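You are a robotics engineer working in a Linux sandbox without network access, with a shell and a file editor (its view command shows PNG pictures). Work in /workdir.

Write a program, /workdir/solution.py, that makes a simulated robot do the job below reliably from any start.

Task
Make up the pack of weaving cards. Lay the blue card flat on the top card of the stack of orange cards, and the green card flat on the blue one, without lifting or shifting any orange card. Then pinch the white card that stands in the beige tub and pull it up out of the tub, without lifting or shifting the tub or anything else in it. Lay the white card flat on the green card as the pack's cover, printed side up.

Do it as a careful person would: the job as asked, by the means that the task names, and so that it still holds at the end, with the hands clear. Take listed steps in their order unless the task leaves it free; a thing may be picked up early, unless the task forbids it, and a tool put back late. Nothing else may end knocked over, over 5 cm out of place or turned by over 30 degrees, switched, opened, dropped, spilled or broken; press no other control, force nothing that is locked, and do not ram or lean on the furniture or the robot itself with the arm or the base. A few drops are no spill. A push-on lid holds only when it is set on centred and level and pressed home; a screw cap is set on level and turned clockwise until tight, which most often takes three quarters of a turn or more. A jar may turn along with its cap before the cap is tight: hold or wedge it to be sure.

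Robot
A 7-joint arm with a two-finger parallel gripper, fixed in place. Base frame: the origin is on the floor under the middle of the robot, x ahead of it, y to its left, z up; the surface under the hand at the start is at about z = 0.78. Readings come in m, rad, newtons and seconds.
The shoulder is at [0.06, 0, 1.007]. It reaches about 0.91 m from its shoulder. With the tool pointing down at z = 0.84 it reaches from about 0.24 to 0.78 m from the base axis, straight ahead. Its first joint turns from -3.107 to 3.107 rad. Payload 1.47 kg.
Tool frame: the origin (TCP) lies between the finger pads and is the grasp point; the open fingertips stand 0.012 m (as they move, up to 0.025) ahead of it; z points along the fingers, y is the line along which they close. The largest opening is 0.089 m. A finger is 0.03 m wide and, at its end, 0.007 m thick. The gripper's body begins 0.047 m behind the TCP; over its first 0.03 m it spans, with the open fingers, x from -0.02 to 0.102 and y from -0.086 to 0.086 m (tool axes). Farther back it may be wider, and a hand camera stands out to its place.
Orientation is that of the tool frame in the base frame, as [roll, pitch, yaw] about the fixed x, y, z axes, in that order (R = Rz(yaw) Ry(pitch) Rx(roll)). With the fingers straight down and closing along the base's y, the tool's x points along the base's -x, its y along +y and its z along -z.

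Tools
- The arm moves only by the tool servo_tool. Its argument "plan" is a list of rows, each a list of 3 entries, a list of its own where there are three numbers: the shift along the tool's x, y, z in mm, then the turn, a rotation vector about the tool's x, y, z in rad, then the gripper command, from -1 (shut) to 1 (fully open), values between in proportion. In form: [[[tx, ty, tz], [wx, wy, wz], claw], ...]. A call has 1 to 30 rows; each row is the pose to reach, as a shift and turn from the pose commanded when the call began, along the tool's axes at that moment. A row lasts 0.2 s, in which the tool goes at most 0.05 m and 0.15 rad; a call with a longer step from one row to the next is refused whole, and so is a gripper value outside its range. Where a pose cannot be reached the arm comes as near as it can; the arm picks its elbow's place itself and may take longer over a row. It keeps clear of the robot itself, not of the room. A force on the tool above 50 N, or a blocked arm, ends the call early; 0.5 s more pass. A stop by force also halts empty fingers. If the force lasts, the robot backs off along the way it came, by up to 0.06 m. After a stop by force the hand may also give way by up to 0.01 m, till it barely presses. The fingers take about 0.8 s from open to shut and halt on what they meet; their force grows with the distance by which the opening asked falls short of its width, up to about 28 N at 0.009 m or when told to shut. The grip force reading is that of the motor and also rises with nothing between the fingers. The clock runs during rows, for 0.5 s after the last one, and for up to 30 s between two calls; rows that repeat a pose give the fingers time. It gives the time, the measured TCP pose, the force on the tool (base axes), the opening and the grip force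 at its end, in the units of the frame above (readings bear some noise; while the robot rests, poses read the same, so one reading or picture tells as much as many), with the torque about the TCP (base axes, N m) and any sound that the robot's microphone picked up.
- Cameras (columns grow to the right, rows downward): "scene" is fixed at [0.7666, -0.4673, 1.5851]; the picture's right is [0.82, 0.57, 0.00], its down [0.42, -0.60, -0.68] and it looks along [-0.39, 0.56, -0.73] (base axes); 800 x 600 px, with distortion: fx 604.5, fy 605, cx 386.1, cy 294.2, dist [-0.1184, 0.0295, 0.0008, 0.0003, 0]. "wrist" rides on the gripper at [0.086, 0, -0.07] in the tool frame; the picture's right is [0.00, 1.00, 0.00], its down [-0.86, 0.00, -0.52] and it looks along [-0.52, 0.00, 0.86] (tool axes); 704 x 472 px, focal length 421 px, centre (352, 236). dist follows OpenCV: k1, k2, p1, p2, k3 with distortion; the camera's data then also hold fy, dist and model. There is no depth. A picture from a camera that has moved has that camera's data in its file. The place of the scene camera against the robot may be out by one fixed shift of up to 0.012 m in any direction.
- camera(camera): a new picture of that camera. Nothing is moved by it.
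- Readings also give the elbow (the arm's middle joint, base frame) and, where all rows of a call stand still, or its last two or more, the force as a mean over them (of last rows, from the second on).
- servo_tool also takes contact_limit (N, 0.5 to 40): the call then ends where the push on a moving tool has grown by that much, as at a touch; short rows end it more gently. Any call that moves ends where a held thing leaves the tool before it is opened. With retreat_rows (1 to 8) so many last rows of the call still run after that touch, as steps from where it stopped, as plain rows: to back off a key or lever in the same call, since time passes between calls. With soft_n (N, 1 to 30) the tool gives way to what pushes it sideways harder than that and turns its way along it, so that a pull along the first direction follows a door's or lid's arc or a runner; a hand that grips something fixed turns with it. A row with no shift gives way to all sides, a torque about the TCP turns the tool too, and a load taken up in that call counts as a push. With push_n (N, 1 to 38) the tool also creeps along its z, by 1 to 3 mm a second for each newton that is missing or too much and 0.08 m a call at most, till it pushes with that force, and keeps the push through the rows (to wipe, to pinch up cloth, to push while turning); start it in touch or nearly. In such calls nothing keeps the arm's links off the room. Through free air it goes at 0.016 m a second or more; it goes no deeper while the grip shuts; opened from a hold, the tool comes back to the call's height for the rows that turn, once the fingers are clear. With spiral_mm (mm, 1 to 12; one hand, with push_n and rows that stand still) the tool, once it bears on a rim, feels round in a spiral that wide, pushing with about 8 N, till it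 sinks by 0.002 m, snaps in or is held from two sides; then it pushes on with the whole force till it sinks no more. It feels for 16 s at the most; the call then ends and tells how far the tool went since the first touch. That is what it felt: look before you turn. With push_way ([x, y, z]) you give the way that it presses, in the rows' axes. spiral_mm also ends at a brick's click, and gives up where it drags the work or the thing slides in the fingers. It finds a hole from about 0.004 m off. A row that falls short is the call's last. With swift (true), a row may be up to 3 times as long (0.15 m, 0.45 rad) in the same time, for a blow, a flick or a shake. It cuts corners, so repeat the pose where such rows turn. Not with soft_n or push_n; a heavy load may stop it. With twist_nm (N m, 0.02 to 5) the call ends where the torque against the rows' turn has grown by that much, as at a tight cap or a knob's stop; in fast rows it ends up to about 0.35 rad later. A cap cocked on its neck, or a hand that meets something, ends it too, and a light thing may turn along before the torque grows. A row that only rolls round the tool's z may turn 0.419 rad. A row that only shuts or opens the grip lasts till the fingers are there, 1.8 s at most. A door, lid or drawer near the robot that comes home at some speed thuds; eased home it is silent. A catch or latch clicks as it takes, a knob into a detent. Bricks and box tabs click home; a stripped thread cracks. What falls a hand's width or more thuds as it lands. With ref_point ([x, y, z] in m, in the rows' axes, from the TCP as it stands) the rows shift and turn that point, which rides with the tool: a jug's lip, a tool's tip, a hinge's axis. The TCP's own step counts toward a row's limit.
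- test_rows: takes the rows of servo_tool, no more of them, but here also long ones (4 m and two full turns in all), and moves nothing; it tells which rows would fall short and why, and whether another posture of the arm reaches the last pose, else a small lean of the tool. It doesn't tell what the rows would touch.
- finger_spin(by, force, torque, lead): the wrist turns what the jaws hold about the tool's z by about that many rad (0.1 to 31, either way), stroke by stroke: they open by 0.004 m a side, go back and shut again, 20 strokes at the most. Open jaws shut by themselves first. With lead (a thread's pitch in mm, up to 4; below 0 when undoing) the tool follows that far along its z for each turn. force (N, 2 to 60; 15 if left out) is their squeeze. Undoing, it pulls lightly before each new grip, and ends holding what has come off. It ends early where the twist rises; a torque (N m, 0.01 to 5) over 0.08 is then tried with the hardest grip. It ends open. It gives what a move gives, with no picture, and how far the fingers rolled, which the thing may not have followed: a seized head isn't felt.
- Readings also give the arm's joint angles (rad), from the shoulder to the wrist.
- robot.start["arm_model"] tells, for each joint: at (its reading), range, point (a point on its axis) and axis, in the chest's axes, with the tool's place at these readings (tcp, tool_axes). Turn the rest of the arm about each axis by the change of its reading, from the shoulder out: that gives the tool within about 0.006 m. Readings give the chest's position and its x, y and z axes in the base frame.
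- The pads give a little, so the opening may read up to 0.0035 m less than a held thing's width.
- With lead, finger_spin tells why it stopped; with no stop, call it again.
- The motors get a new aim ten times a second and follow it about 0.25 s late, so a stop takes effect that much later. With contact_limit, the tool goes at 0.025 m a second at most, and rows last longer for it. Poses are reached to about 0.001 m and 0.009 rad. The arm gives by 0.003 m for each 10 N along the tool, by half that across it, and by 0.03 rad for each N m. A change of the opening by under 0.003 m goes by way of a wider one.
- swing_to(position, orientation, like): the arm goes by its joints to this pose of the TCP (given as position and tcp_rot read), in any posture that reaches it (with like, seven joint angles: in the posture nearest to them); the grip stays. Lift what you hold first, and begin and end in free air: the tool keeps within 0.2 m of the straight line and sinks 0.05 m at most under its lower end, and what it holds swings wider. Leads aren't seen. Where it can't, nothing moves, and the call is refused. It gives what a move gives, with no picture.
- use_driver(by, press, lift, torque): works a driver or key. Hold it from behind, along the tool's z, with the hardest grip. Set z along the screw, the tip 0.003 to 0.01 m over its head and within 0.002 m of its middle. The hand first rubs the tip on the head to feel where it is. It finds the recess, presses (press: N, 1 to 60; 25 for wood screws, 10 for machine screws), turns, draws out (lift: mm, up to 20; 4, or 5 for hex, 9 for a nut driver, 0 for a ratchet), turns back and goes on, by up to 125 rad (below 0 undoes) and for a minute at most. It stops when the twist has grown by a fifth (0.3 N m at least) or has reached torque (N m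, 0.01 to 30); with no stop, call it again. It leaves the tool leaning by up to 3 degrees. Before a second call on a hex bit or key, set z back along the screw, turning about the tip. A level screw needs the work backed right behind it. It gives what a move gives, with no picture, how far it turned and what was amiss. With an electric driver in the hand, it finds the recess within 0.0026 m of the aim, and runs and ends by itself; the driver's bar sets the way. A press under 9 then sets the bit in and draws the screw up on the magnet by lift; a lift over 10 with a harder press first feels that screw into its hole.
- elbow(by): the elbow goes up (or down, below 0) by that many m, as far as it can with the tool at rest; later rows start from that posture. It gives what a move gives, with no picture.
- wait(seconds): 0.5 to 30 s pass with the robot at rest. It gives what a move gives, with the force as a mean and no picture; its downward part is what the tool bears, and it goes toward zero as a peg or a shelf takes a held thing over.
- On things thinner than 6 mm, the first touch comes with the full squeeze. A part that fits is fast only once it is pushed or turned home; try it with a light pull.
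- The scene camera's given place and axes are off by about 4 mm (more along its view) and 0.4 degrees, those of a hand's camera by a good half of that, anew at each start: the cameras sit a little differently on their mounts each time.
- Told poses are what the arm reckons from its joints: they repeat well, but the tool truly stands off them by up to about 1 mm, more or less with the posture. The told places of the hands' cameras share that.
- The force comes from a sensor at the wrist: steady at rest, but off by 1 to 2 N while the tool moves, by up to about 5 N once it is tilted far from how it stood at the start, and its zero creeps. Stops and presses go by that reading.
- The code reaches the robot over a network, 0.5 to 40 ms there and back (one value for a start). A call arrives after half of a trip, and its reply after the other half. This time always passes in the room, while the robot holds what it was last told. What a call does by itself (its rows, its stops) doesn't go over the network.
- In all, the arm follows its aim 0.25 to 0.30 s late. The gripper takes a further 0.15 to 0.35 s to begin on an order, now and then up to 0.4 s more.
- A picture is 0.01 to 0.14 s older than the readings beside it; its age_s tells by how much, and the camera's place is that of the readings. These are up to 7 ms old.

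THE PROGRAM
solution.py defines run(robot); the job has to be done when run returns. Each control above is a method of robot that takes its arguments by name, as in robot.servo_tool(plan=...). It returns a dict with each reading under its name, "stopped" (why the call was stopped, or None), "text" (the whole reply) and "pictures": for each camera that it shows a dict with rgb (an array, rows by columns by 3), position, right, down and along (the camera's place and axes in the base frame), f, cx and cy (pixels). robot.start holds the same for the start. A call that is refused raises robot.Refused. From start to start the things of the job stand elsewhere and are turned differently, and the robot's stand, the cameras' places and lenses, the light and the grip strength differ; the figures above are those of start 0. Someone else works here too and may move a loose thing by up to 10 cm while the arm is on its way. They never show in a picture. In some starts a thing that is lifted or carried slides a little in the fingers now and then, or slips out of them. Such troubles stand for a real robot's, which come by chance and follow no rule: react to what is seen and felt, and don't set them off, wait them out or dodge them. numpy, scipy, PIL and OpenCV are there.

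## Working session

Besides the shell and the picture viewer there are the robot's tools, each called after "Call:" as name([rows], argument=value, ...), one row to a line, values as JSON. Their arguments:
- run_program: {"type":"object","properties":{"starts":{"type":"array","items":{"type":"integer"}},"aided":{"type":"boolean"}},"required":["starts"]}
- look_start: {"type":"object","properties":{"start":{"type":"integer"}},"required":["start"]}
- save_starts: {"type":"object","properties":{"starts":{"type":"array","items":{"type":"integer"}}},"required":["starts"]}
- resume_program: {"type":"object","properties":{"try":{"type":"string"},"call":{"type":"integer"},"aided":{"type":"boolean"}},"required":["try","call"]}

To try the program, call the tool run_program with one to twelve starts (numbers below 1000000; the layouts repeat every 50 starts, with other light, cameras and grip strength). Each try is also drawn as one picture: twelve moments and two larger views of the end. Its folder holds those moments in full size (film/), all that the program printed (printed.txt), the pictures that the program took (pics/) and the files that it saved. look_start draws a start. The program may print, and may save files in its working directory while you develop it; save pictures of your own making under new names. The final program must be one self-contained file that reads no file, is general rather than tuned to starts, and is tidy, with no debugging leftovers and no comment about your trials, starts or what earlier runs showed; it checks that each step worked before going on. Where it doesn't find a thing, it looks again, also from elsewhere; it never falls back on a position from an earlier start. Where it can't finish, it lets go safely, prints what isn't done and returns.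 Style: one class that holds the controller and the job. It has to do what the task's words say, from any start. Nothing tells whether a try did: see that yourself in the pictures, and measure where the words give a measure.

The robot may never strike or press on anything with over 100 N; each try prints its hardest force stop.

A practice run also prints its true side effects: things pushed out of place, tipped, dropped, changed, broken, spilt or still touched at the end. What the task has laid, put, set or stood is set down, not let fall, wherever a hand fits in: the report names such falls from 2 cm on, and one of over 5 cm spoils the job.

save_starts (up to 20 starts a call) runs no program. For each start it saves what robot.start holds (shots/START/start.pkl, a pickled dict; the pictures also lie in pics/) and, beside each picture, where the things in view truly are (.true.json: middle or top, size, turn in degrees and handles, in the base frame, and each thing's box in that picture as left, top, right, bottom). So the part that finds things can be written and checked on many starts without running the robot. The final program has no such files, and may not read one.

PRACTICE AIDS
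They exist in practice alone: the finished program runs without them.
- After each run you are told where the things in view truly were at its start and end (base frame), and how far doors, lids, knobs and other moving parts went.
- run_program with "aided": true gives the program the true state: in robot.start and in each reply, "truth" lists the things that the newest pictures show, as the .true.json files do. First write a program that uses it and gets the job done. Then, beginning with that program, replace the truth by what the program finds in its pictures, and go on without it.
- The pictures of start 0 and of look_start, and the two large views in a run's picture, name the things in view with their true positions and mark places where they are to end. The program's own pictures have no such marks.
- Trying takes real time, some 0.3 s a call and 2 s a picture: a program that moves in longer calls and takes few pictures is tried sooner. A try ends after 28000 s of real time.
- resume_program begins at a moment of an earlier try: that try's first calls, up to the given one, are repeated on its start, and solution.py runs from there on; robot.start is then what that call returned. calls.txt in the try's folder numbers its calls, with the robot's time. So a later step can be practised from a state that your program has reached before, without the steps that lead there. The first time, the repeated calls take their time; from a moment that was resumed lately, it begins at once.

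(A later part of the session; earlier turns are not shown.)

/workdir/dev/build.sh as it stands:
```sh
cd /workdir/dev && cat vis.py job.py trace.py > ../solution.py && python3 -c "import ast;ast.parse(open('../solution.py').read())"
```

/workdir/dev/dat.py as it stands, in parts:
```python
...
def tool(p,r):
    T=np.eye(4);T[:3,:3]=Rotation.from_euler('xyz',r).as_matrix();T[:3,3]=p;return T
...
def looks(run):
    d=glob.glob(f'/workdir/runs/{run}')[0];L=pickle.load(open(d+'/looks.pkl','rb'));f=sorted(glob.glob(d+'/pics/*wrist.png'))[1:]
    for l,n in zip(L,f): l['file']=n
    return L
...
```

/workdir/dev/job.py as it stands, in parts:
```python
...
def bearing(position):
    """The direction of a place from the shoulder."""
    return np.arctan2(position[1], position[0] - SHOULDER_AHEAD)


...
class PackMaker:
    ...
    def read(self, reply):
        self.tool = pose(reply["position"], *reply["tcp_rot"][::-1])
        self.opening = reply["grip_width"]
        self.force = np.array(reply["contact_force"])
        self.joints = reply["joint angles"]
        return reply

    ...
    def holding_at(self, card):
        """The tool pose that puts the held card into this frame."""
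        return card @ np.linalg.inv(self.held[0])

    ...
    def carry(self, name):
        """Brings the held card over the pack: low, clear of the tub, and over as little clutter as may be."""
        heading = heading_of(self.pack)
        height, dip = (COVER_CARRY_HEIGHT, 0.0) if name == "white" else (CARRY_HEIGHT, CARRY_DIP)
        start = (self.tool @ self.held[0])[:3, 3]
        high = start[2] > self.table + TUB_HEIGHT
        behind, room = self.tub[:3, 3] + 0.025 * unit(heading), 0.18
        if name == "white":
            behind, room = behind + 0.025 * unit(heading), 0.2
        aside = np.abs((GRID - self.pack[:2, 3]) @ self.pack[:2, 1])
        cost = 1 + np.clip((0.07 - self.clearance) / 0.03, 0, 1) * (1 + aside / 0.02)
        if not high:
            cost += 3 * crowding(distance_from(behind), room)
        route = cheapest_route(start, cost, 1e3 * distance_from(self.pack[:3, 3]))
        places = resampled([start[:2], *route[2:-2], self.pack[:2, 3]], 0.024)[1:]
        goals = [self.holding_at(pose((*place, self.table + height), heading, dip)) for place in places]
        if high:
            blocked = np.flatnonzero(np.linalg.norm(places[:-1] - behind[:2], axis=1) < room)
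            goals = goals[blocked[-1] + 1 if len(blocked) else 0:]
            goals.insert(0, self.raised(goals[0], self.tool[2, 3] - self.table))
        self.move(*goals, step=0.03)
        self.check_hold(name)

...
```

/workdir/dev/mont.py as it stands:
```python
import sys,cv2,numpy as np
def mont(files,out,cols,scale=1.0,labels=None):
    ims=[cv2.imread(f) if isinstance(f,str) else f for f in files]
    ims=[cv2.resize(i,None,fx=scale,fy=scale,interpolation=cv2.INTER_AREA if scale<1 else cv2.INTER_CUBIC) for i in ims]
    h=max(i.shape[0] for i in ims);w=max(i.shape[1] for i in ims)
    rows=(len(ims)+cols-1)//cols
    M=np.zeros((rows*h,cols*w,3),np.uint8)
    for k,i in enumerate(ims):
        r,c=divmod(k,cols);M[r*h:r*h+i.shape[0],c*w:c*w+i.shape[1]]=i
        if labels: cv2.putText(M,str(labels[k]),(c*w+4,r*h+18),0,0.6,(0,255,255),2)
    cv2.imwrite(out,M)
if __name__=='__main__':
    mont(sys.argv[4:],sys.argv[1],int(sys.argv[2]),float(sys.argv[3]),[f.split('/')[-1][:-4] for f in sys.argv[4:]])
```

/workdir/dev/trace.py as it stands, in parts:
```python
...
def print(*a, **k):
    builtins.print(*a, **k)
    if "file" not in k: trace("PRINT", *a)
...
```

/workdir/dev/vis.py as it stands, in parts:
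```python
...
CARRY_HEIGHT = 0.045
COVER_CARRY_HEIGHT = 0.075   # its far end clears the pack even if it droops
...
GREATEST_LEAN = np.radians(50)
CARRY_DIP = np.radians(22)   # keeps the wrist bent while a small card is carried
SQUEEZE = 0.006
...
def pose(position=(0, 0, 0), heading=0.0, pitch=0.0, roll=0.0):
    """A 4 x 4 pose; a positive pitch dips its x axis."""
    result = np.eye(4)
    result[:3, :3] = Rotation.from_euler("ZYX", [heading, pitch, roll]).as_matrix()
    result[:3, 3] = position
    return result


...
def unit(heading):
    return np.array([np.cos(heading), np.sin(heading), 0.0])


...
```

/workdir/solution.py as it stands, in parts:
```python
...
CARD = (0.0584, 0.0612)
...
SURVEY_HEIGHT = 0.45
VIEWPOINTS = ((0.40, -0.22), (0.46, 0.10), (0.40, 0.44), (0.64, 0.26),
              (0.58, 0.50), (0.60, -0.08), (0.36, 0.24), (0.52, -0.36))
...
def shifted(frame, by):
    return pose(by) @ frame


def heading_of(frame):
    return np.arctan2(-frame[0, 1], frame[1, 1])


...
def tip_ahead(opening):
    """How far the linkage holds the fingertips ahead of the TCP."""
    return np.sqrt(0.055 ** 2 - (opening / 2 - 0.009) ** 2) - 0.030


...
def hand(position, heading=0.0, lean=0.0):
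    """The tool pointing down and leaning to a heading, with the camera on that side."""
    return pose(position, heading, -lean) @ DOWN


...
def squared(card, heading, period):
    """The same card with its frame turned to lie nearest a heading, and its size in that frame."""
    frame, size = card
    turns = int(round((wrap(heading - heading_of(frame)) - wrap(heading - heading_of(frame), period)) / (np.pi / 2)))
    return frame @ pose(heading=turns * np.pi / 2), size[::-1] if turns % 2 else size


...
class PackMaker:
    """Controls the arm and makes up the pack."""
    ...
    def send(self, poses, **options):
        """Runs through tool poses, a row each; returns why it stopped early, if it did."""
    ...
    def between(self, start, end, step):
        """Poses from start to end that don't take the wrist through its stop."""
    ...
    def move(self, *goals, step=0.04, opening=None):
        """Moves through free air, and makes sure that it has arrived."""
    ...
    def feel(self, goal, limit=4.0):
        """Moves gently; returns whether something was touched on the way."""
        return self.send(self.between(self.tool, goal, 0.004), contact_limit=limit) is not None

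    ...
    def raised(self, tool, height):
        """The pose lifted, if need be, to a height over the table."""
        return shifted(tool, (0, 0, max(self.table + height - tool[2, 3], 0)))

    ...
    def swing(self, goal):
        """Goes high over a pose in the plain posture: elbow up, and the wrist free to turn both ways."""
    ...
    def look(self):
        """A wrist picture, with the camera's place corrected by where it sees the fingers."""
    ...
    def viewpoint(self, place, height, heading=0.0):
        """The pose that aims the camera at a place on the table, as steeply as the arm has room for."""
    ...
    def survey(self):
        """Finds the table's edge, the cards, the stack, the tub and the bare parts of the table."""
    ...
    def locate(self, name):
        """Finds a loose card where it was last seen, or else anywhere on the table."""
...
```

View /workdir/runs/019_start12/film.png

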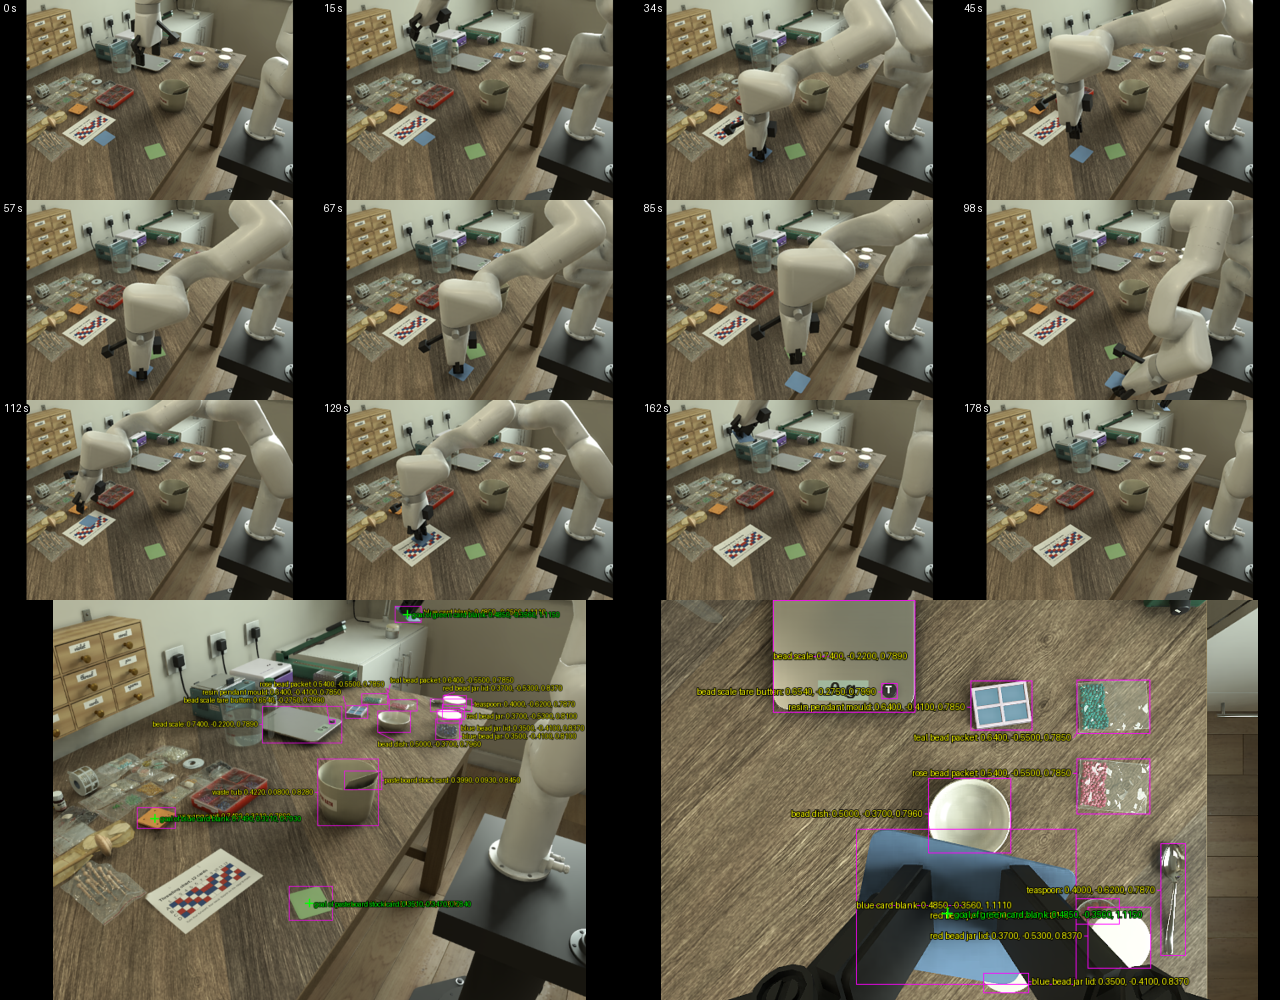

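```bash
cd /workdir && awk '$1>116 && $1<145' runs/019_start12/joints.txt | sed 's/\[[^]]*\] \[[^]]*\] \(\[[^]]*\] [0-9.]* [0-9.]*\)$/\1/'; cd dev; python3 - <<'E'
from dat import *
ims=[]
for r,t in (('019_start12',116),('019_start18',135)):
    L=[l for l in looks(r) if l['t']>t][:3]
    ims.append(np.hstack([cv2.resize(cv2.imread(l['file']),None,fx=0.7,fy=0.7) for l in L]));print([(l['t'],l['opening']) for l in L])
cv2.imwrite('a.png',np.vstack(ims))
E
```

```text
116.5 [0.6652, 0.3497, 0.9002] [0.2, 0.4, -0.4] 0.02 0.0
117.2 [0.6653, 0.3496, 0.901] [0.1, 0.2, 0.0] 0.02 0.1
118.8 [0.6596, 0.348, 0.8245] [-0.1, 0.1, -0.5] 0.02 0.2
120.1 [0.6599, 0.3488, 0.81] [0.2, 0.1, -0.1] 0.02 0.0
122.3 [0.662, 0.3495, 0.8054] [-1.8, -1.0, 9.6] 0.02 0.1
128.8 [0.5524, 0.3913, 0.8053] [1.3, -0.2, 10.7] 0.0208 2.3
130.4 [0.5495, 0.3898, 0.8058] [0.3, 0.4, 0.0] 0.0208 4.0
132.2 [0.5493, 0.3903, 0.9011] [0.2, 0.1, -0.3] 0.0257 0.1
134.0 [0.6539, 0.3504, 0.9695] [0.3, 0.4, -0.3] 0.02 3.6
135.1 [0.6595, 0.3483, 0.9008] [0.3, 0.1, -0.7] 0.02 3.6
142.7 [0.6237, 0.3482, 1.1232] [0.7, 0.8, -0.1] 0.054 0.0
144.2 [0.6247, 0.3491, 1.1269] [0.7, 0.8, -0.3] 0.054 0.2
[(117.2, 0.02), (135.1, 0.02), (144.2, 0.054)]
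[(135.9, 0.0197), (152.9, 0.0197), (157.1, 0.0884)]
```

View /workdir/dev/a.png

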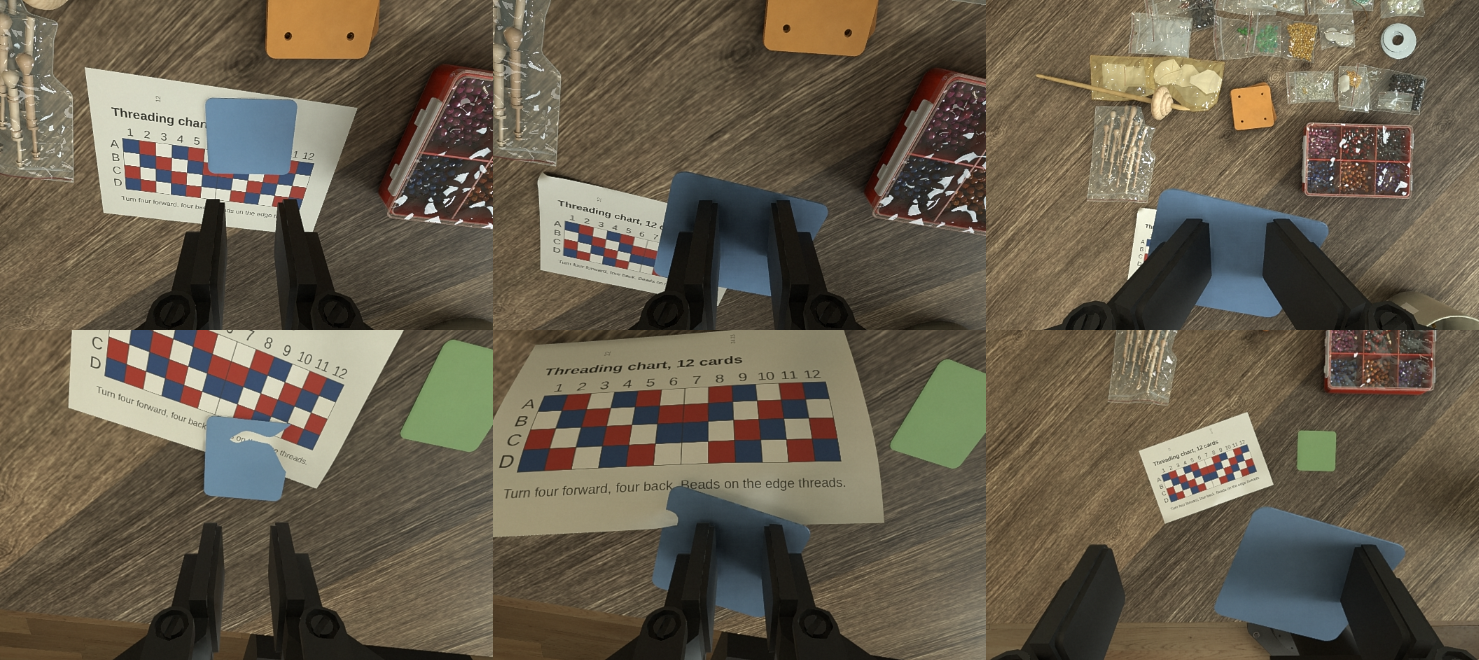

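```bash
cd /workdir && grep -n "" runs/019_start12/calls.txt | sed -n '66,84p' | cut -c1-110; cd dev; cat > exp3.py <<'E'

def run(robot):
    m = PackMaker(robot); m.swing(m.viewpoint(VIEWPOINTS[0], SURVEY_HEIGHT)); m.survey(); m.table = 0.7802; m.touched = True
    m.locate("blue")
    card, size = squared((m.loose["blue"], CARD), 0, np.pi / 2)
    opening = size[1] + 0.012
    goal = hand((*card[:2, 3], m.table + tip_ahead(opening) + 0.004), heading_of(card))
    m.move(m.raised(goal, 0.1), shifted(goal, (0, 0, 0.01)), opening=opening); m.feel(goal)
    for k in range(3):
        m.send([m.tool] * 6, push_n=3.0); print("press", m.tool[2, 3] - tip_ahead(m.opening) - m.table, m.force)
        if m.force[2] > 1.5: break
    m.look()
    for w in (size[1] + 0.006, size[1] + 0.001, size[1] - 0.006):
        m.asked = w; m.send([m.tool] * 6, push_n=3.0); print(w, m.opening, m.tool[2, 3] - tip_ahead(m.opening) - m.table, m.force); m.look()
    m.send(m.between(m.tool, shifted(m.tool, (0, 0, 0.03)), 0.004)); print(m.opening); m.look(); robot.camera(camera="scene")
E
sh build.sh; cat exp3.py >> ../solution.py
```

```text
66:66 99.5 s servo_tool
67:67 100.9 s servo_tool
68:68 100.9 s camera
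69:69 105.3 s servo_tool
70:70 105.3 s camera
71:71 106.8 s servo_tool
72:72 108.8 s servo_tool
73:73 110.5 s servo_tool
74:74 111.9 s servo_tool
75:75 114.2 s servo_tool
76:76 116.5 s servo_tool
77:77 117.2 s servo_tool
78:78 117.2 s camera
79:79 118.8 s servo_tool
80:80 120.1 s servo_tool
81:81 122.3 s servo_tool
82:82 128.8 s servo_tool
83:83 130.4 s servo_tool
84:84 132.2 s servo_tool
```

Call:
resume_program(try="019_start12", call=78)

```text
start 12: the program ran to its end; ended at 155 s after 30 calls; force stops 0; side effects: stock card doesn't lie flat; picture: runs/020_start12/film.png
truly, at the start (base frame, m): blue card blank middle [0.54, 0.389, 0.78], turned -7.0 degrees; weaving card middle [0.749, 0.321, 0.789], turned -83.0 degrees; green card blank middle [0.351, 0.347, 0.78], turned -127.0 degrees; pasteboard stock card middle [0.399, 0.093, 0.845], turned -28.0 degrees; waste tub middle [0.422, 0.08, 0.828], turned -118.0 degrees; brass bead bangle middle [0.422, 0.08, 0.787], turned -118.0 degrees; bead box lid middle [0.671, 0.173, 0.805], turned to -0.0 degrees (shut 0.0, open 170.0); red bead box middle [0.671, 0.17, 0.792], turned -91.0 degrees; threading chart middle [0.633, 0.37, 0.78], its own corners [[0.577, 0.46, 0.78], [0.571, 0.284, 0.78], [0.689, 0.28, 0.78], [0.695, 0.456, 0.78]], 100% lying open; weaving card middle [0.749, 0.322, 0.788], turned -83.0 degrees; weaving card middle [0.75, 0.321, 0.787], turned -84.0 degrees; weaving card middle [0.75, 0.321, 0.786], turned -83.0 degrees; weaving card middle [0.75, 0.32, 0.785], turned -84.0 degrees; weaving card middle [0.752, 0.32, 0.783], turned -80.0 degrees; weaving card middle [0.753, 0.319, 0.781], turned -77.0 degrees; weaving card middle [0.753, 0.319, 0.78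], turned -73.0 degrees
truly, at the end (base frame, m): blue card blank middle [0.657, 0.35, 0.78], turned -6.0 degrees; weaving card middle [0.749, 0.321, 0.789], turned -83.0 degrees; green card blank middle [0.351, 0.347, 0.78], turned -127.0 degrees; pasteboard stock card middle [0.399, 0.093, 0.845], turned -28.0 degrees; waste tub middle [0.422, 0.08, 0.828], turned -118.0 degrees; threading chart middle [0.635, 0.375, 0.781], its own corners [[0.584, 0.468, 0.78], [0.568, 0.293, 0.78], [0.686, 0.283, 0.78], [0.702, 0.457, 0.78]], 100% lying open; weaving card middle [0.749, 0.322, 0.788], turned -83.0 degrees; weaving card middle [0.749, 0.321, 0.789], turned -83.0 degrees; weaving card middle [0.75, 0.321, 0.787], turned -84.0 degrees; weaving card middle [0.75, 0.32, 0.785], turned -84.0 degrees; weaving card middle [0.751, 0.32, 0.784], turned -83.0 degrees; weaving card middle [0.751, 0.32, 0.784], turned -83.0 degrees; weaving card middle [0.752, 0.32, 0.783], turned -80.0 degrees; drop spindle middle [0.77, 0.529, 0.796], turned -13.0 degrees; old shell piece bag middle [0.786, 0.423, 0.786], turned -90.0 degrees; lace bobbin bag middle [0.679, 0.517, 0.789], turned -90.0 degrees
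truly, parts that move: bead box lid turns from 0 (shut) to 170 (open) degrees: -0 at the start, -0 to -0 on the way, -0 at the end; bead scale tare button slides from 0 (shut) to 2 (open) mm: -0 at the start, -0 to -0 on the way, -0 at the end
press 0.0015264779525416827 [-0.3  0.1  3.6]
0.0672 0.0656 0.0017161316555475148 [ 0.6 -0.1  3.5]
0.0622 0.0613 0.0017403570028426962 [0.6 0.4 3.4]
0.0552 0.0516 0.0019286337776069917 [0.7 0.5 3.3]
0.0551
```

```bash
cd /workdir/dev; cat > t_l.py <<'E'
from dat import *
fs=sorted(glob.glob(f'/workdir/runs/{sys.argv[1]}/pics/*.png'));a,b=map(int,sys.argv[2].split(':'));fs=fs[a:b or None]
ims=[cv2.resize(cv2.imread(f),(493,330)) for f in fs]
for im,f in zip(ims,fs): cv2.putText(im,f.split('/')[-1],(5,20),0,0.6,(0,255,255),2)
while len(ims)%3: ims.append(0*ims[0])
cv2.imwrite('a.png',np.vstack([np.hstack(ims[i:i+3]) for i in range(0,len(ims),3)]))
E
python3 t_l.py 020_start12 -6:0
```

```text
(no output)
```

View /workdir/dev/a.png

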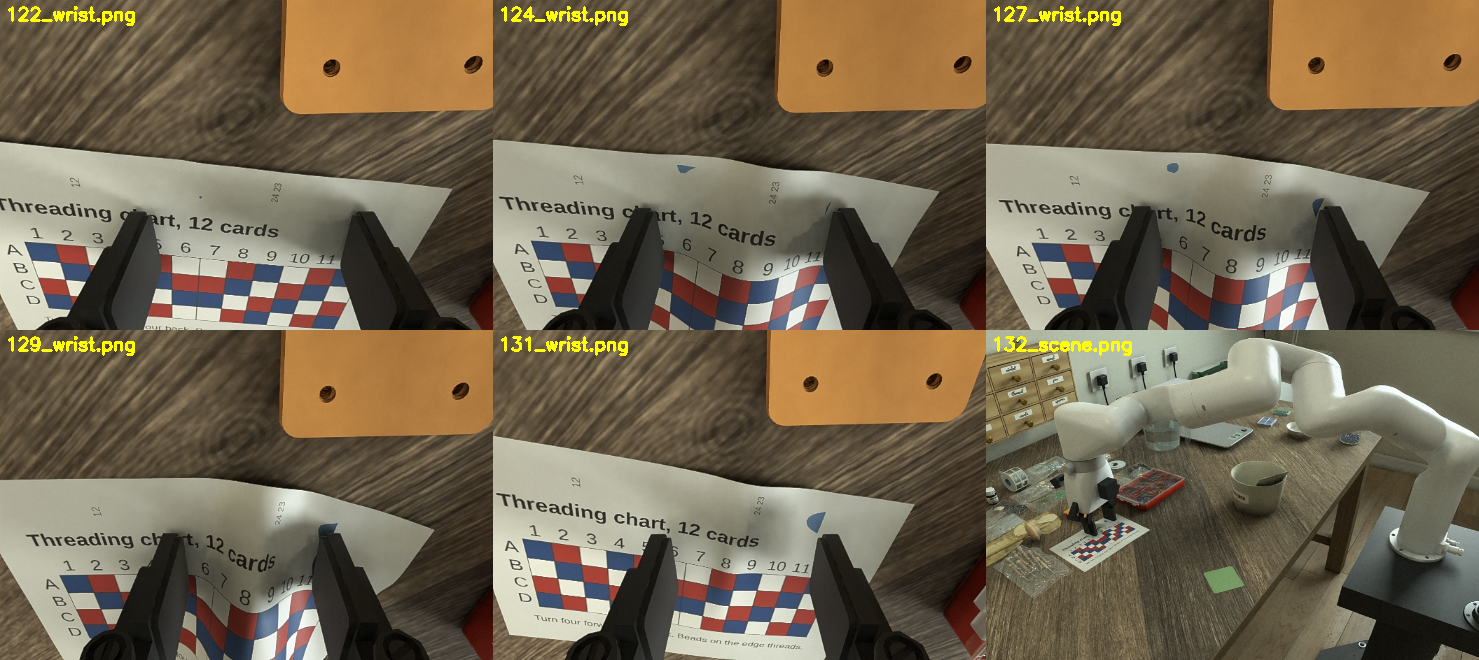

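```bash
cd /workdir/dev && python3 - <<'E'
s=open('job.py').read()
s=s.replace('''        height, dip = (COVER_CARRY_HEIGHT, 0.0) if name == "white" else (CARRY_HEIGHT, CARRY_DIP)
''','''        height = COVER_CARRY_HEIGHT if name == "white" else CARRY_HEIGHT
''')
s=s.replace('''        behind, room = self.tub[:3, 3] + 0.025 * unit(heading), 0.18
        if name == "white":
            behind, room = behind + 0.025 * unit(heading), 0.2
''','''        behind, room = self.tub[:3, 3] + 0.04 * unit(heading), 0.2
''')
s=s.replace('''        goals = [self.holding_at(pose((*place, self.table + height), heading, dip)) for place in places]
''','''        # Where the hand lines up with the arm, a dip keeps the wrist bent so that it doesn't flip.
        dips = CARRY_DIP * np.interp(heading - bearing(places.T), (-0.15, -0.03, 0.15, 0.35), (0, 1, 1, 0))
        goals = [self.holding_at(pose((*place, self.table + height), heading, dip * (name != "white")))
                 for place, dip in zip(places, dips)]
''')
open('job.py','w').write(s)
s=open('vis.py').read()
s=s.replace("CARRY_DIP = np.radians(22)   # keeps the wrist bent while a small card is carried","CARRY_DIP = np.radians(20)")
open('vis.py','w').write(s)
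E
sh build.sh
```

```text
(no output)
```

Call:
run_program(starts=[9,14,20,21,22,23,24,25])

```text
start 9: the program ran to its end; ended at 267 s after 182 calls; force stops 0; side effects: none; picture: runs/021_start9/film.png
truly, at the start (base frame, m): blue card blank middle [0.459, 0.485, 0.78], turned -82.0 degrees; weaving card middle [0.749, 0.321, 0.789], turned -83.0 degrees; green card blank middle [0.318, 0.385, 0.78], turned -101.0 degrees; pasteboard stock card middle [0.508, -0.064, 0.845], turned -60.0 degrees; waste tub middle [0.521, -0.087, 0.828], turned -150.0 degrees; threading chart middle [0.633, 0.37, 0.78], its own corners [[0.577, 0.46, 0.78], [0.571, 0.284, 0.78], [0.689, 0.28, 0.78], [0.695, 0.456, 0.78]], 100% lying open
truly, at the end (base frame, m): pasteboard stock card middle [0.748, 0.321, 0.792], turned 6.0 degrees; waste tub middle [0.521, -0.087, 0.828], turned -150.0 degrees; weaving card middle [0.753, 0.319, 0.781], turned -77.0 degrees; weaving card middle [0.753, 0.319, 0.78], turned -73.0 degrees; threading chart middle [0.633, 0.37, 0.78], its own corners [[0.577, 0.46, 0.78], [0.571, 0.284, 0.78], [0.689, 0.28, 0.78], [0.695, 0.456, 0.78]], 100% lying open; bead box lid middle [0.671, 0.173, 0.805], turned to -0.0 degrees (shut 0.0, open 170.0); clear seed bead bag middle [0.782, 0.232, 0.783], turned -90.0 degrees; drop spindle middle [0.77, 0.529, 0.796], turned -13.0 degrees; old shell piece bag middle [0.786, 0.423, 0.786], turned -90.0 degrees; red bead box middle [0.671, 0.17, 0.792], turned -91.0 degrees; green bead bag middle [0.855, 0.329, 0.786], turned -90.0 degrees; amber bead bag middle [0.858, 0.276, 0.786], turned -90.0 degrees; gold bugle bead bag middle [0.78, 0.166, 0.783], turned -90.0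 degrees; lace bobbin bag middle [0.679, 0.517, 0.789], turned -90.0 degrees; shell disc bag middle [0.871, 0.194, 0.784], turned -90.0 degrees; bag of spare bags middle [0.859, 0.459, 0.782], turned -90.0 degrees
truly, parts that move: bead scale tare button slides from 0 (shut) to 2 (open) mm: -0 at the start, -0 to -0 on the way, -0 at the end; bead box lid turns from 0 (shut) to 170 (open) degrees: -0 at the start, -0 to -0 on the way, -0 at the end
blue card: the card has left the fingers

start 14: the program ran to its end; ended at 271 s after 175 calls; force stops 0; side effects: none; picture: runs/021_start14/film.png
truly, at the start (base frame, m): blue card blank middle [0.412, 0.37, 0.78], turned 4.0 degrees; weaving card middle [0.749, 0.221, 0.789], turned -83.0 degrees; green card blank middle [0.404, -0.053, 0.78], turned -25.0 degrees; pasteboard stock card middle [0.63, -0.107, 0.845], turned -120.0 degrees; waste tub middle [0.617, -0.13, 0.828], turned 150.0 degrees; threading chart middle [0.633, 0.27, 0.78], its own corners [[0.577, 0.36, 0.78], [0.571, 0.184, 0.78], [0.689, 0.18, 0.78], [0.695, 0.356, 0.78]], 100% lying open
truly, at the end (base frame, m): pasteboard stock card middle [0.748, 0.221, 0.792], turned 7.0 degrees; waste tub middle [0.617, -0.13, 0.828], turned 150.0 degrees; threading chart middle [0.633, 0.27, 0.78], its own corners [[0.577, 0.36, 0.78], [0.571, 0.184, 0.78], [0.689, 0.18, 0.78], [0.695, 0.356, 0.78]], 100% lying open; bead box lid middle [0.671, 0.073, 0.805], turned to -0.0 degrees (shut 0.0, open 170.0); clear seed bead bag middle [0.782, 0.132, 0.783], turned -90.0 degrees; red bead box middle [0.671, 0.07, 0.792], turned -91.0 degrees; drop spindle middle [0.77, 0.429, 0.796], turned -13.0 degrees;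 old shell piece bag middle [0.786, 0.323, 0.786], turned -90.0 degrees; green bead bag middle [0.855, 0.229, 0.786], turned -90.0 degrees; amber bead bag middle [0.858, 0.176, 0.786], turned -90.0 degrees; gold bugle bead bag middle [0.78, 0.066, 0.783], turned -90.0 degrees; lace bobbin bag middle [0.679, 0.417, 0.789], turned -90.0 degrees; shell disc bag middle [0.871, 0.094, 0.784], turned -90.0 degrees; bag of spare bags middle [0.859, 0.359, 0.782], turned -90.0 degrees; dark seed bead bag middle [0.89, 0.324, 0.783], turned -90.0 degrees; old card packet middle [0.794, 0.416, 0.782], turned -90.0 degrees
truly, parts that move: bead scale tare button slides from 0 (shut) to 2 (open) mm: -0 at the start, -0 to -0 on the way, -0 at the end; bead box lid turns from 0 (shut) to 170 (open) degrees: -0 at the start, -0 to -0 on the way, -0 at the end

start 20: the program ran to its end; ended at 246 s after 167 calls; force stops 0; side effects: none; picture: runs/021_start20/film.png
truly, at the start (base frame, m): blue card blank middle [0.351, 0.455, 0.78], turned -128.0 degrees; weaving card middle [0.799, 0.221, 0.789], turned -83.0 degrees; green card blank middle [0.392, 0.012, 0.78], turned -17.0 degrees; pasteboard stock card middle [0.526, 0.013, 0.845], turned -33.0 degrees; waste tub middle [0.548, -0.002, 0.828], turned -123.0 degrees; threading chart middle [0.683, 0.27, 0.78], its own corners [[0.627, 0.36, 0.78], [0.621, 0.185, 0.78], [0.739, 0.18, 0.78], [0.745, 0.356, 0.78]], 100% lying open; lace bobbin bag middle [0.729, 0.417, 0.789], turned -90.0 degrees; brass bead bangle middle [0.548, -0.002, 0.787], turned -123.0 degrees; bead box lid middle [0.721, 0.073, 0.805], turned to -0.0 degrees (shut 0.0, open 170.0); drop spindle middle [0.82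, 0.429, 0.796], turned -13.0 degrees; red bead box middle [0.721, 0.07, 0.792], turned -91.0 degrees; weaving card middle [0.799, 0.221, 0.789], turned -83.0 degrees; weaving card middle [0.799, 0.222, 0.788], turned -83.0 degrees; weaving card middle [0.799, 0.221, 0.787], turned -84.0 degrees; weaving card middle [0.8, 0.221, 0.786], turned -83.0 degrees; weaving card middle [0.8, 0.221, 0.785], turned -84.0 degrees
truly, at the end (base frame, m): pasteboard stock card middle [0.799, 0.221, 0.792], turned 7.0 degrees; waste tub middle [0.548, -0.002, 0.828], turned -124.0 degrees; threading chart middle [0.683, 0.27, 0.78], its own corners [[0.627, 0.36, 0.78], [0.621, 0.185, 0.78], [0.739, 0.18, 0.78], [0.745, 0.356, 0.78]], 100% lying open; bead box lid middle [0.721, 0.073, 0.805], turned to -0.0 degrees (shut 0.0, open 170.0); clear seed bead bag middle [0.832, 0.132, 0.783], turned -90.0 degrees; drop spindle middle [0.82, 0.429, 0.796], turned -13.0 degrees; old shell piece bag middle [0.836, 0.323, 0.786], turned -90.0 degrees; red bead box middle [0.721, 0.07, 0.792], turned -91.0 degrees; green bead bag middle [0.905, 0.229, 0.786], turned -90.0 degrees; amber bead bag middle [0.907, 0.176, 0.786], turned -90.0 degrees; gold bugle bead bag middle [0.83, 0.066, 0.783], turned -90.0 degrees; lace bobbin bag middle [0.729, 0.417, 0.789], turned -90.0 degrees; shell disc bag middle [0.921, 0.094, 0.784], turned -90.0 degrees; bag of spare bags middle [0.909, 0.359, 0.782], turned -90.0 degrees; dark seed bead bag middle [0.94, 0.324, 0.783], turned -90.0 degrees; old card packet middle [0.844, 0.416, 0.782], turned -90.0 degrees
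truly, parts that move: bead box lid turns from 0 (shut) to 170 (open) degrees: -0 at the start, -0 to -0 on the way, -0 at the end
blue card: the fingers have missed the blue card

start 21: the program ran to its end; ended at 246 s after 167 calls; force stops 0; side effects: none; picture: runs/021_start21/film.png
truly, at the start (base frame, m): blue card blank middle [0.295, 0.463, 0.78], turned -8.0 degrees; weaving card middle [0.699, 0.271, 0.789], turned -83.0 degrees; green card blank middle [0.455, 0.21, 0.78], turned -120.0 degrees; pasteboard stock card middle [0.298, 0.104, 0.845], turned -173.0 degrees; waste tub middle [0.272, 0.101, 0.828], turned 97.0 degrees; brass bead bangle middle [0.272, 0.101, 0.787], turned 97.0 degrees
truly, at the end (base frame, m): pasteboard stock card middle [0.698, 0.271, 0.792], turned 6.0 degrees; waste tub middle [0.272, 0.101, 0.828], turned 97.0 degrees; threading chart middle [0.583, 0.32, 0.78], its own corners [[0.527, 0.41, 0.78], [0.521, 0.234, 0.78], [0.639, 0.23, 0.78], [0.645, 0.406, 0.78]], 100% lying open; bead box lid middle [0.621, 0.123, 0.805], turned to -0.0 degrees (shut 0.0, open 170.0); clear seed bead bag middle [0.732, 0.182, 0.783], turned -90.0 degrees; drop spindle middle [0.72, 0.479, 0.796], turned -13.0 degrees; red bead box middle [0.621, 0.12, 0.792], turned -91.0 degrees; old shell piece bag middle [0.736, 0.373, 0.786], turned -90.0 degrees; green bead bag middle [0.805, 0.279, 0.786], turned -90.0 degrees; amber bead bag middle [0.808, 0.226, 0.786], turned -90.0 degrees; gold bugle bead bag middle [0.73, 0.116, 0.783], turned -90.0 degrees; lace bobbin bag middle [0.629, 0.467, 0.789], turned -90.0 degrees; shell disc bag middle [0.821, 0.144, 0.784], turned -90.0 degrees; bag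 of spare bags middle [0.809, 0.409, 0.782], turned -90.0 degrees; old card packet middle [0.744, 0.466, 0.782], turned -90.0 degrees; dark seed bead bag middle [0.84, 0.374, 0.783], turned -90.0 degrees
truly, parts that move: bead scale tare button slides from 0 (shut) to 2 (open) mm: -0 at the start, -0 to -0 on the way, -0 at the end; bead box lid turns from 0 (shut) to 170 (open) degrees: -0 at the start, -0 to -0 on the way, -0 at the end
white card: too little of the white card stands over the rim

start 22: the program ran to its end; ended at 233 s after 154 calls; force stops 0; side effects: none; picture: runs/021_start22/film.png
truly, at the start (base frame, m): blue card blank middle [0.498, 0.235, 0.78], turned -71.0 degrees; weaving card middle [0.799, 0.271, 0.789], turned -83.0 degrees; green card blank middle [0.364, 0.017, 0.78], turned 116.0 degrees; pasteboard stock card middle [0.516, -0.091, 0.845], turned -99.0 degrees; waste tub middle [0.512, -0.117, 0.828], turned 171.0 degrees; brass bead bangle middle [0.512, -0.117, 0.787], turned 171.0 degrees; blue bead jar lid middle [0.4, -0.46, 0.837], turned -90.0 degrees; bead dish middle [0.55, -0.42, 0.796], turned -90.0 degrees; blue bead jar middle [0.4, -0.46, 0.81], turned -90.0 degrees; bead scale tare button middle [0.704, -0.325, 0.799], slid to -0.0 (shut 0.0, open 0.002); bead scale middle [0.79, -0.27, 0.789], turned -90.0 degrees; resin pendant mould middle [0.69, -0.46, 0.785], turned -82.0 degrees; measuring jug middle [0.86, -0.128, 0.852], turned 180.0 degrees
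truly, at the end (base frame, m): pasteboard stock card middle [0.799, 0.271, 0.792], turned 7.0 degrees; waste tub middle [0.512, -0.117, 0.828], turned 171.0 degrees; weaving card middle [0.801, 0.27, 0.784], turned -82.0 degrees; weaving card middle [0.802, 0.27, 0.783], turned -80.0 degrees; weaving card middle [0.802, 0.269, 0.782], turned -81.0 degrees; weaving card middle [0.803, 0.269, 0.781], turned -77.0 degrees; weaving card middle [0.803, 0.269, 0.78], turned -73.0 degrees; threading chart middle [0.683, 0.32, 0.78], its own corners [[0.627, 0.41, 0.78], [0.621, 0.234, 0.78], [0.739, 0.23, 0.78], [0.745, 0.406, 0.78]], 100% lying open; bead box lid middle [0.721, 0.123, 0.805], turned to -0.0 degrees (shut 0.0, open 170.0); clear seed bead bag middle [0.832, 0.182, 0.783], turned -90.0 degrees; red bead box middle [0.721, 0.12, 0.792], turned -91.0 degrees; drop spindle middle [0.82, 0.479, 0.796], turned -13.0 degrees; old shell piece bag middle [0.836, 0.373, 0.786], turned -90.0 degrees; green bead bag middle [0.905, 0.279, 0.786], turned -90.0 degrees; amber bead bag middle [0.908, 0.226, 0.786], turned -90.0 degrees; gold bugle bead bag middle [0.83, 0.116, 0.783], turned -90.0 degrees
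truly, parts that move: bead scale tare button slides from 0 (shut) to 2 (open) mm: -0 at the start, -0 to -0 on the way, -0 at the end; bead box lid turns from 0 (shut) to 170 (open) degrees: -0 at the start, -0 to -0 on the way, -0 at the end

start 23: the program ran to its end; ended at 229 s after 168 calls; force stops 0; side effects: stock card doesn't lie flat; picture: runs/021_start23/film.png
truly, at the start (base frame, m): blue card blank middle [0.356, 0.423, 0.78], turned -161.0 degrees; weaving card middle [0.749, 0.271, 0.789], turned -83.0 degrees; green card blank middle [0.397, 0.174, 0.78], turned -51.0 degrees; pasteboard stock card middle [0.5, 0.023, 0.845], turned -114.0 degrees; waste tub middle [0.489, -0.001, 0.828], turned 156.0 degrees
truly, at the end (base frame, m): blue card blank middle [0.749, 0.267, 0.79], turned -174.0 degrees; weaving card middle [0.749, 0.271, 0.789], turned -83.0 degrees; green card blank middle [0.279, 0.351, 0.78], turned -90.0 degrees; pasteboard stock card middle [0.5, 0.023, 0.845], turned -114.0 degrees; waste tub middle [0.489, -0.001, 0.828], turned 156.0 degrees; blue bead jar lid middle [0.35, -0.46, 0.837], turned -90.0 degrees; bead dish middle [0.5, -0.42, 0.796], turned -90.0 degrees; blue bead jar middle [0.35, -0.46, 0.81], turned -90.0 degrees; bead scale tare button middle [0.654, -0.325, 0.799], slid to -0.0 (shut 0.0, open 0.002); red bead jar lid middle [0.37, -0.58, 0.837], turned -90.0 degrees; resin pendant mould middle [0.64, -0.46, 0.785], turned -82.0 degrees; rose bead packet middle [0.54, -0.6, 0.785], turned -95.0 degrees; bead scale middle [0.74, -0.27, 0.789], turned -90.0 degrees; teal bead packet middle [0.64, -0.6, 0.785], turned -86.0 degrees
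truly, parts that move: bead box lid turns from 0 (shut) to 170 (open) degrees: -0 at the start, -0 to -0 on the way, -0 at the end; bead scale tare button slides from 0 (shut) to 2 (open) mm: -0 at the start, -0 to -0 on the way, -0 at the end
green card: the green card has moved
stuck the green card is nowhere to be seen

start 24: the program ran to its end; ended at 206 s after 145 calls; force stops 0; side effects: none; picture: runs/021_start24/film.png
truly, at the start (base frame, m): blue card blank middle [0.277, 0.249, 0.78], turned -53.0 degrees; weaving card middle [0.699, 0.221, 0.789], turned -83.0 degrees; green card blank middle [0.33, 0.149, 0.78], turned -27.0 degrees; pasteboard stock card middle [0.348, -0.193, 0.845], turned -95.0 degrees; waste tub middle [0.346, -0.219, 0.828], turned 175.0 degrees; bead box lid middle [0.621, 0.073, 0.805], turned to -0.0 degrees (shut 0.0, open 170.0); red bead box middle [0.621, 0.07, 0.792], turned -91.0 degrees; threading chart middle [0.583, 0.27, 0.78], its own corners [[0.527, 0.36, 0.78], [0.521, 0.184, 0.78], [0.639, 0.18, 0.78], [0.645, 0.356, 0.78]], 100% lying open; black bead bag middle [0.73, 0.015, 0.786], turned -90.0 degrees
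truly, at the end (base frame, m): pasteboard stock card middle [0.699, 0.221, 0.792], turned 7.0 degrees; waste tub middle [0.346, -0.219, 0.828], turned 175.0 degrees; threading chart middle [0.583, 0.27, 0.78], its own corners [[0.527, 0.36, 0.78], [0.521, 0.184, 0.78], [0.639, 0.18, 0.78], [0.645, 0.356, 0.78]], 100% lying open; bead box lid middle [0.621, 0.073, 0.805], turned to -0.0 degrees (shut 0.0, open 170.0); clear seed bead bag middle [0.732, 0.132, 0.783], turned -90.0 degrees; drop spindle middle [0.72, 0.429, 0.796], turned -13.0 degrees; old shell piece bag middle [0.736, 0.323, 0.786], turned -90.0 degrees; red bead box middle [0.621, 0.07, 0.792], turned -91.0 degrees; green bead bag middle [0.805, 0.229, 0.786], turned -90.0 degrees; amber bead bag middle [0.808, 0.176, 0.786], turned -90.0 degrees; gold bugle bead bag middle [0.73, 0.066, 0.783], turned -90.0 degrees; lace bobbin bag middle [0.629, 0.417, 0.789], turned -90.0 degrees; shell disc bag middle [0.821, 0.094, 0.784], turned -90.0 degrees; bag of spare bags middle [0.809, 0.359, 0.782], turned -90.0 degrees; dark seed bead bag middle [0.84, 0.324, 0.783], turned -90.0 degrees; old card packet middle [0.744, 0.416, 0.782], turned -90.0 degrees
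truly, parts that move: bead box lid turns from 0 (shut) to 170 (open) degrees: -0 at the start, -0 to -0 on the way, -0 at the end; bead scale tare button slides from 0 (shut) to 2 (open) mm: -0 at the start, -0 to -0 on the way, -0 at the end
white card: the hand has not arrived (out of reach)

start 25: the program ran to its end; ended at 222 s after 154 calls; force stops 0; side effects: none; picture: runs/021_start25/film.png
truly, at the start (base frame, m): blue card blank middle [0.53, 0.327, 0.78], turned -107.0 degrees; weaving card middle [0.749, 0.271, 0.789], turned -83.0 degrees; green card blank middle [0.405, 0.302, 0.78], turned -93.0 degrees; pasteboard stock card middle [0.461, -0.049, 0.845], turned -136.0 degrees; waste tub middle [0.442, -0.068, 0.828], turned 134.0 degrees; brass bead bangle middle [0.442, -0.068, 0.787], turned 134.0 degrees; bead box lid middle [0.671, 0.123, 0.805], turned to -0.0 degrees (shut 0.0, open 170.0); red bead box middle [0.671, 0.12, 0.792], turned -91.0 degrees
truly, at the end (base frame, m): pasteboard stock card middle [0.749, 0.272, 0.792], turned 7.0 degrees; waste tub middle [0.442, -0.068, 0.828], turned 134.0 degrees; threading chart middle [0.633, 0.32, 0.78], its own corners [[0.577, 0.41, 0.78], [0.571, 0.234, 0.78], [0.689, 0.23, 0.78], [0.695, 0.406, 0.78]], 100% lying open; bead box lid middle [0.671, 0.123, 0.805], turned to -0.0 degrees (shut 0.0, open 170.0); clear seed bead bag middle [0.782, 0.182, 0.783], turned -90.0 degrees; drop spindle middle [0.77, 0.479, 0.796], turned -13.0 degrees; red bead box middle [0.671, 0.12, 0.792], turned -91.0 degrees; old shell piece bag middle [0.786, 0.373, 0.786], turned -90.0 degrees; green bead bag middle [0.855, 0.279, 0.786], turned -90.0 degrees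; amber bead bag middle [0.858, 0.226, 0.786], turned -90.0 degrees; gold bugle bead bag middle [0.78, 0.116, 0.783], turned -90.0 degrees; lace bobbin bag middle [0.679, 0.467, 0.789], turned -90.0 degrees; shell disc bag middle [0.871, 0.144, 0.784], turned -90.0 degrees; bag of spare bags middle [0.859, 0.409, 0.782], turned -90.0 degrees; dark seed bead bag middle [0.89, 0.374, 0.783], turned -90.0 degrees; old card packet middle [0.794, 0.466, 0.782], turned -90.0 degrees
truly, parts that move: bead box lid turns from 0 (shut) to 170 (open) degrees: -0 at the start, -0 to -0 on the way, -0 at the end; bead scale tare button slides from 0 (shut) to 2 (open) mm: -0 at the start, -0 to -0 on the way, -0 at the end
```

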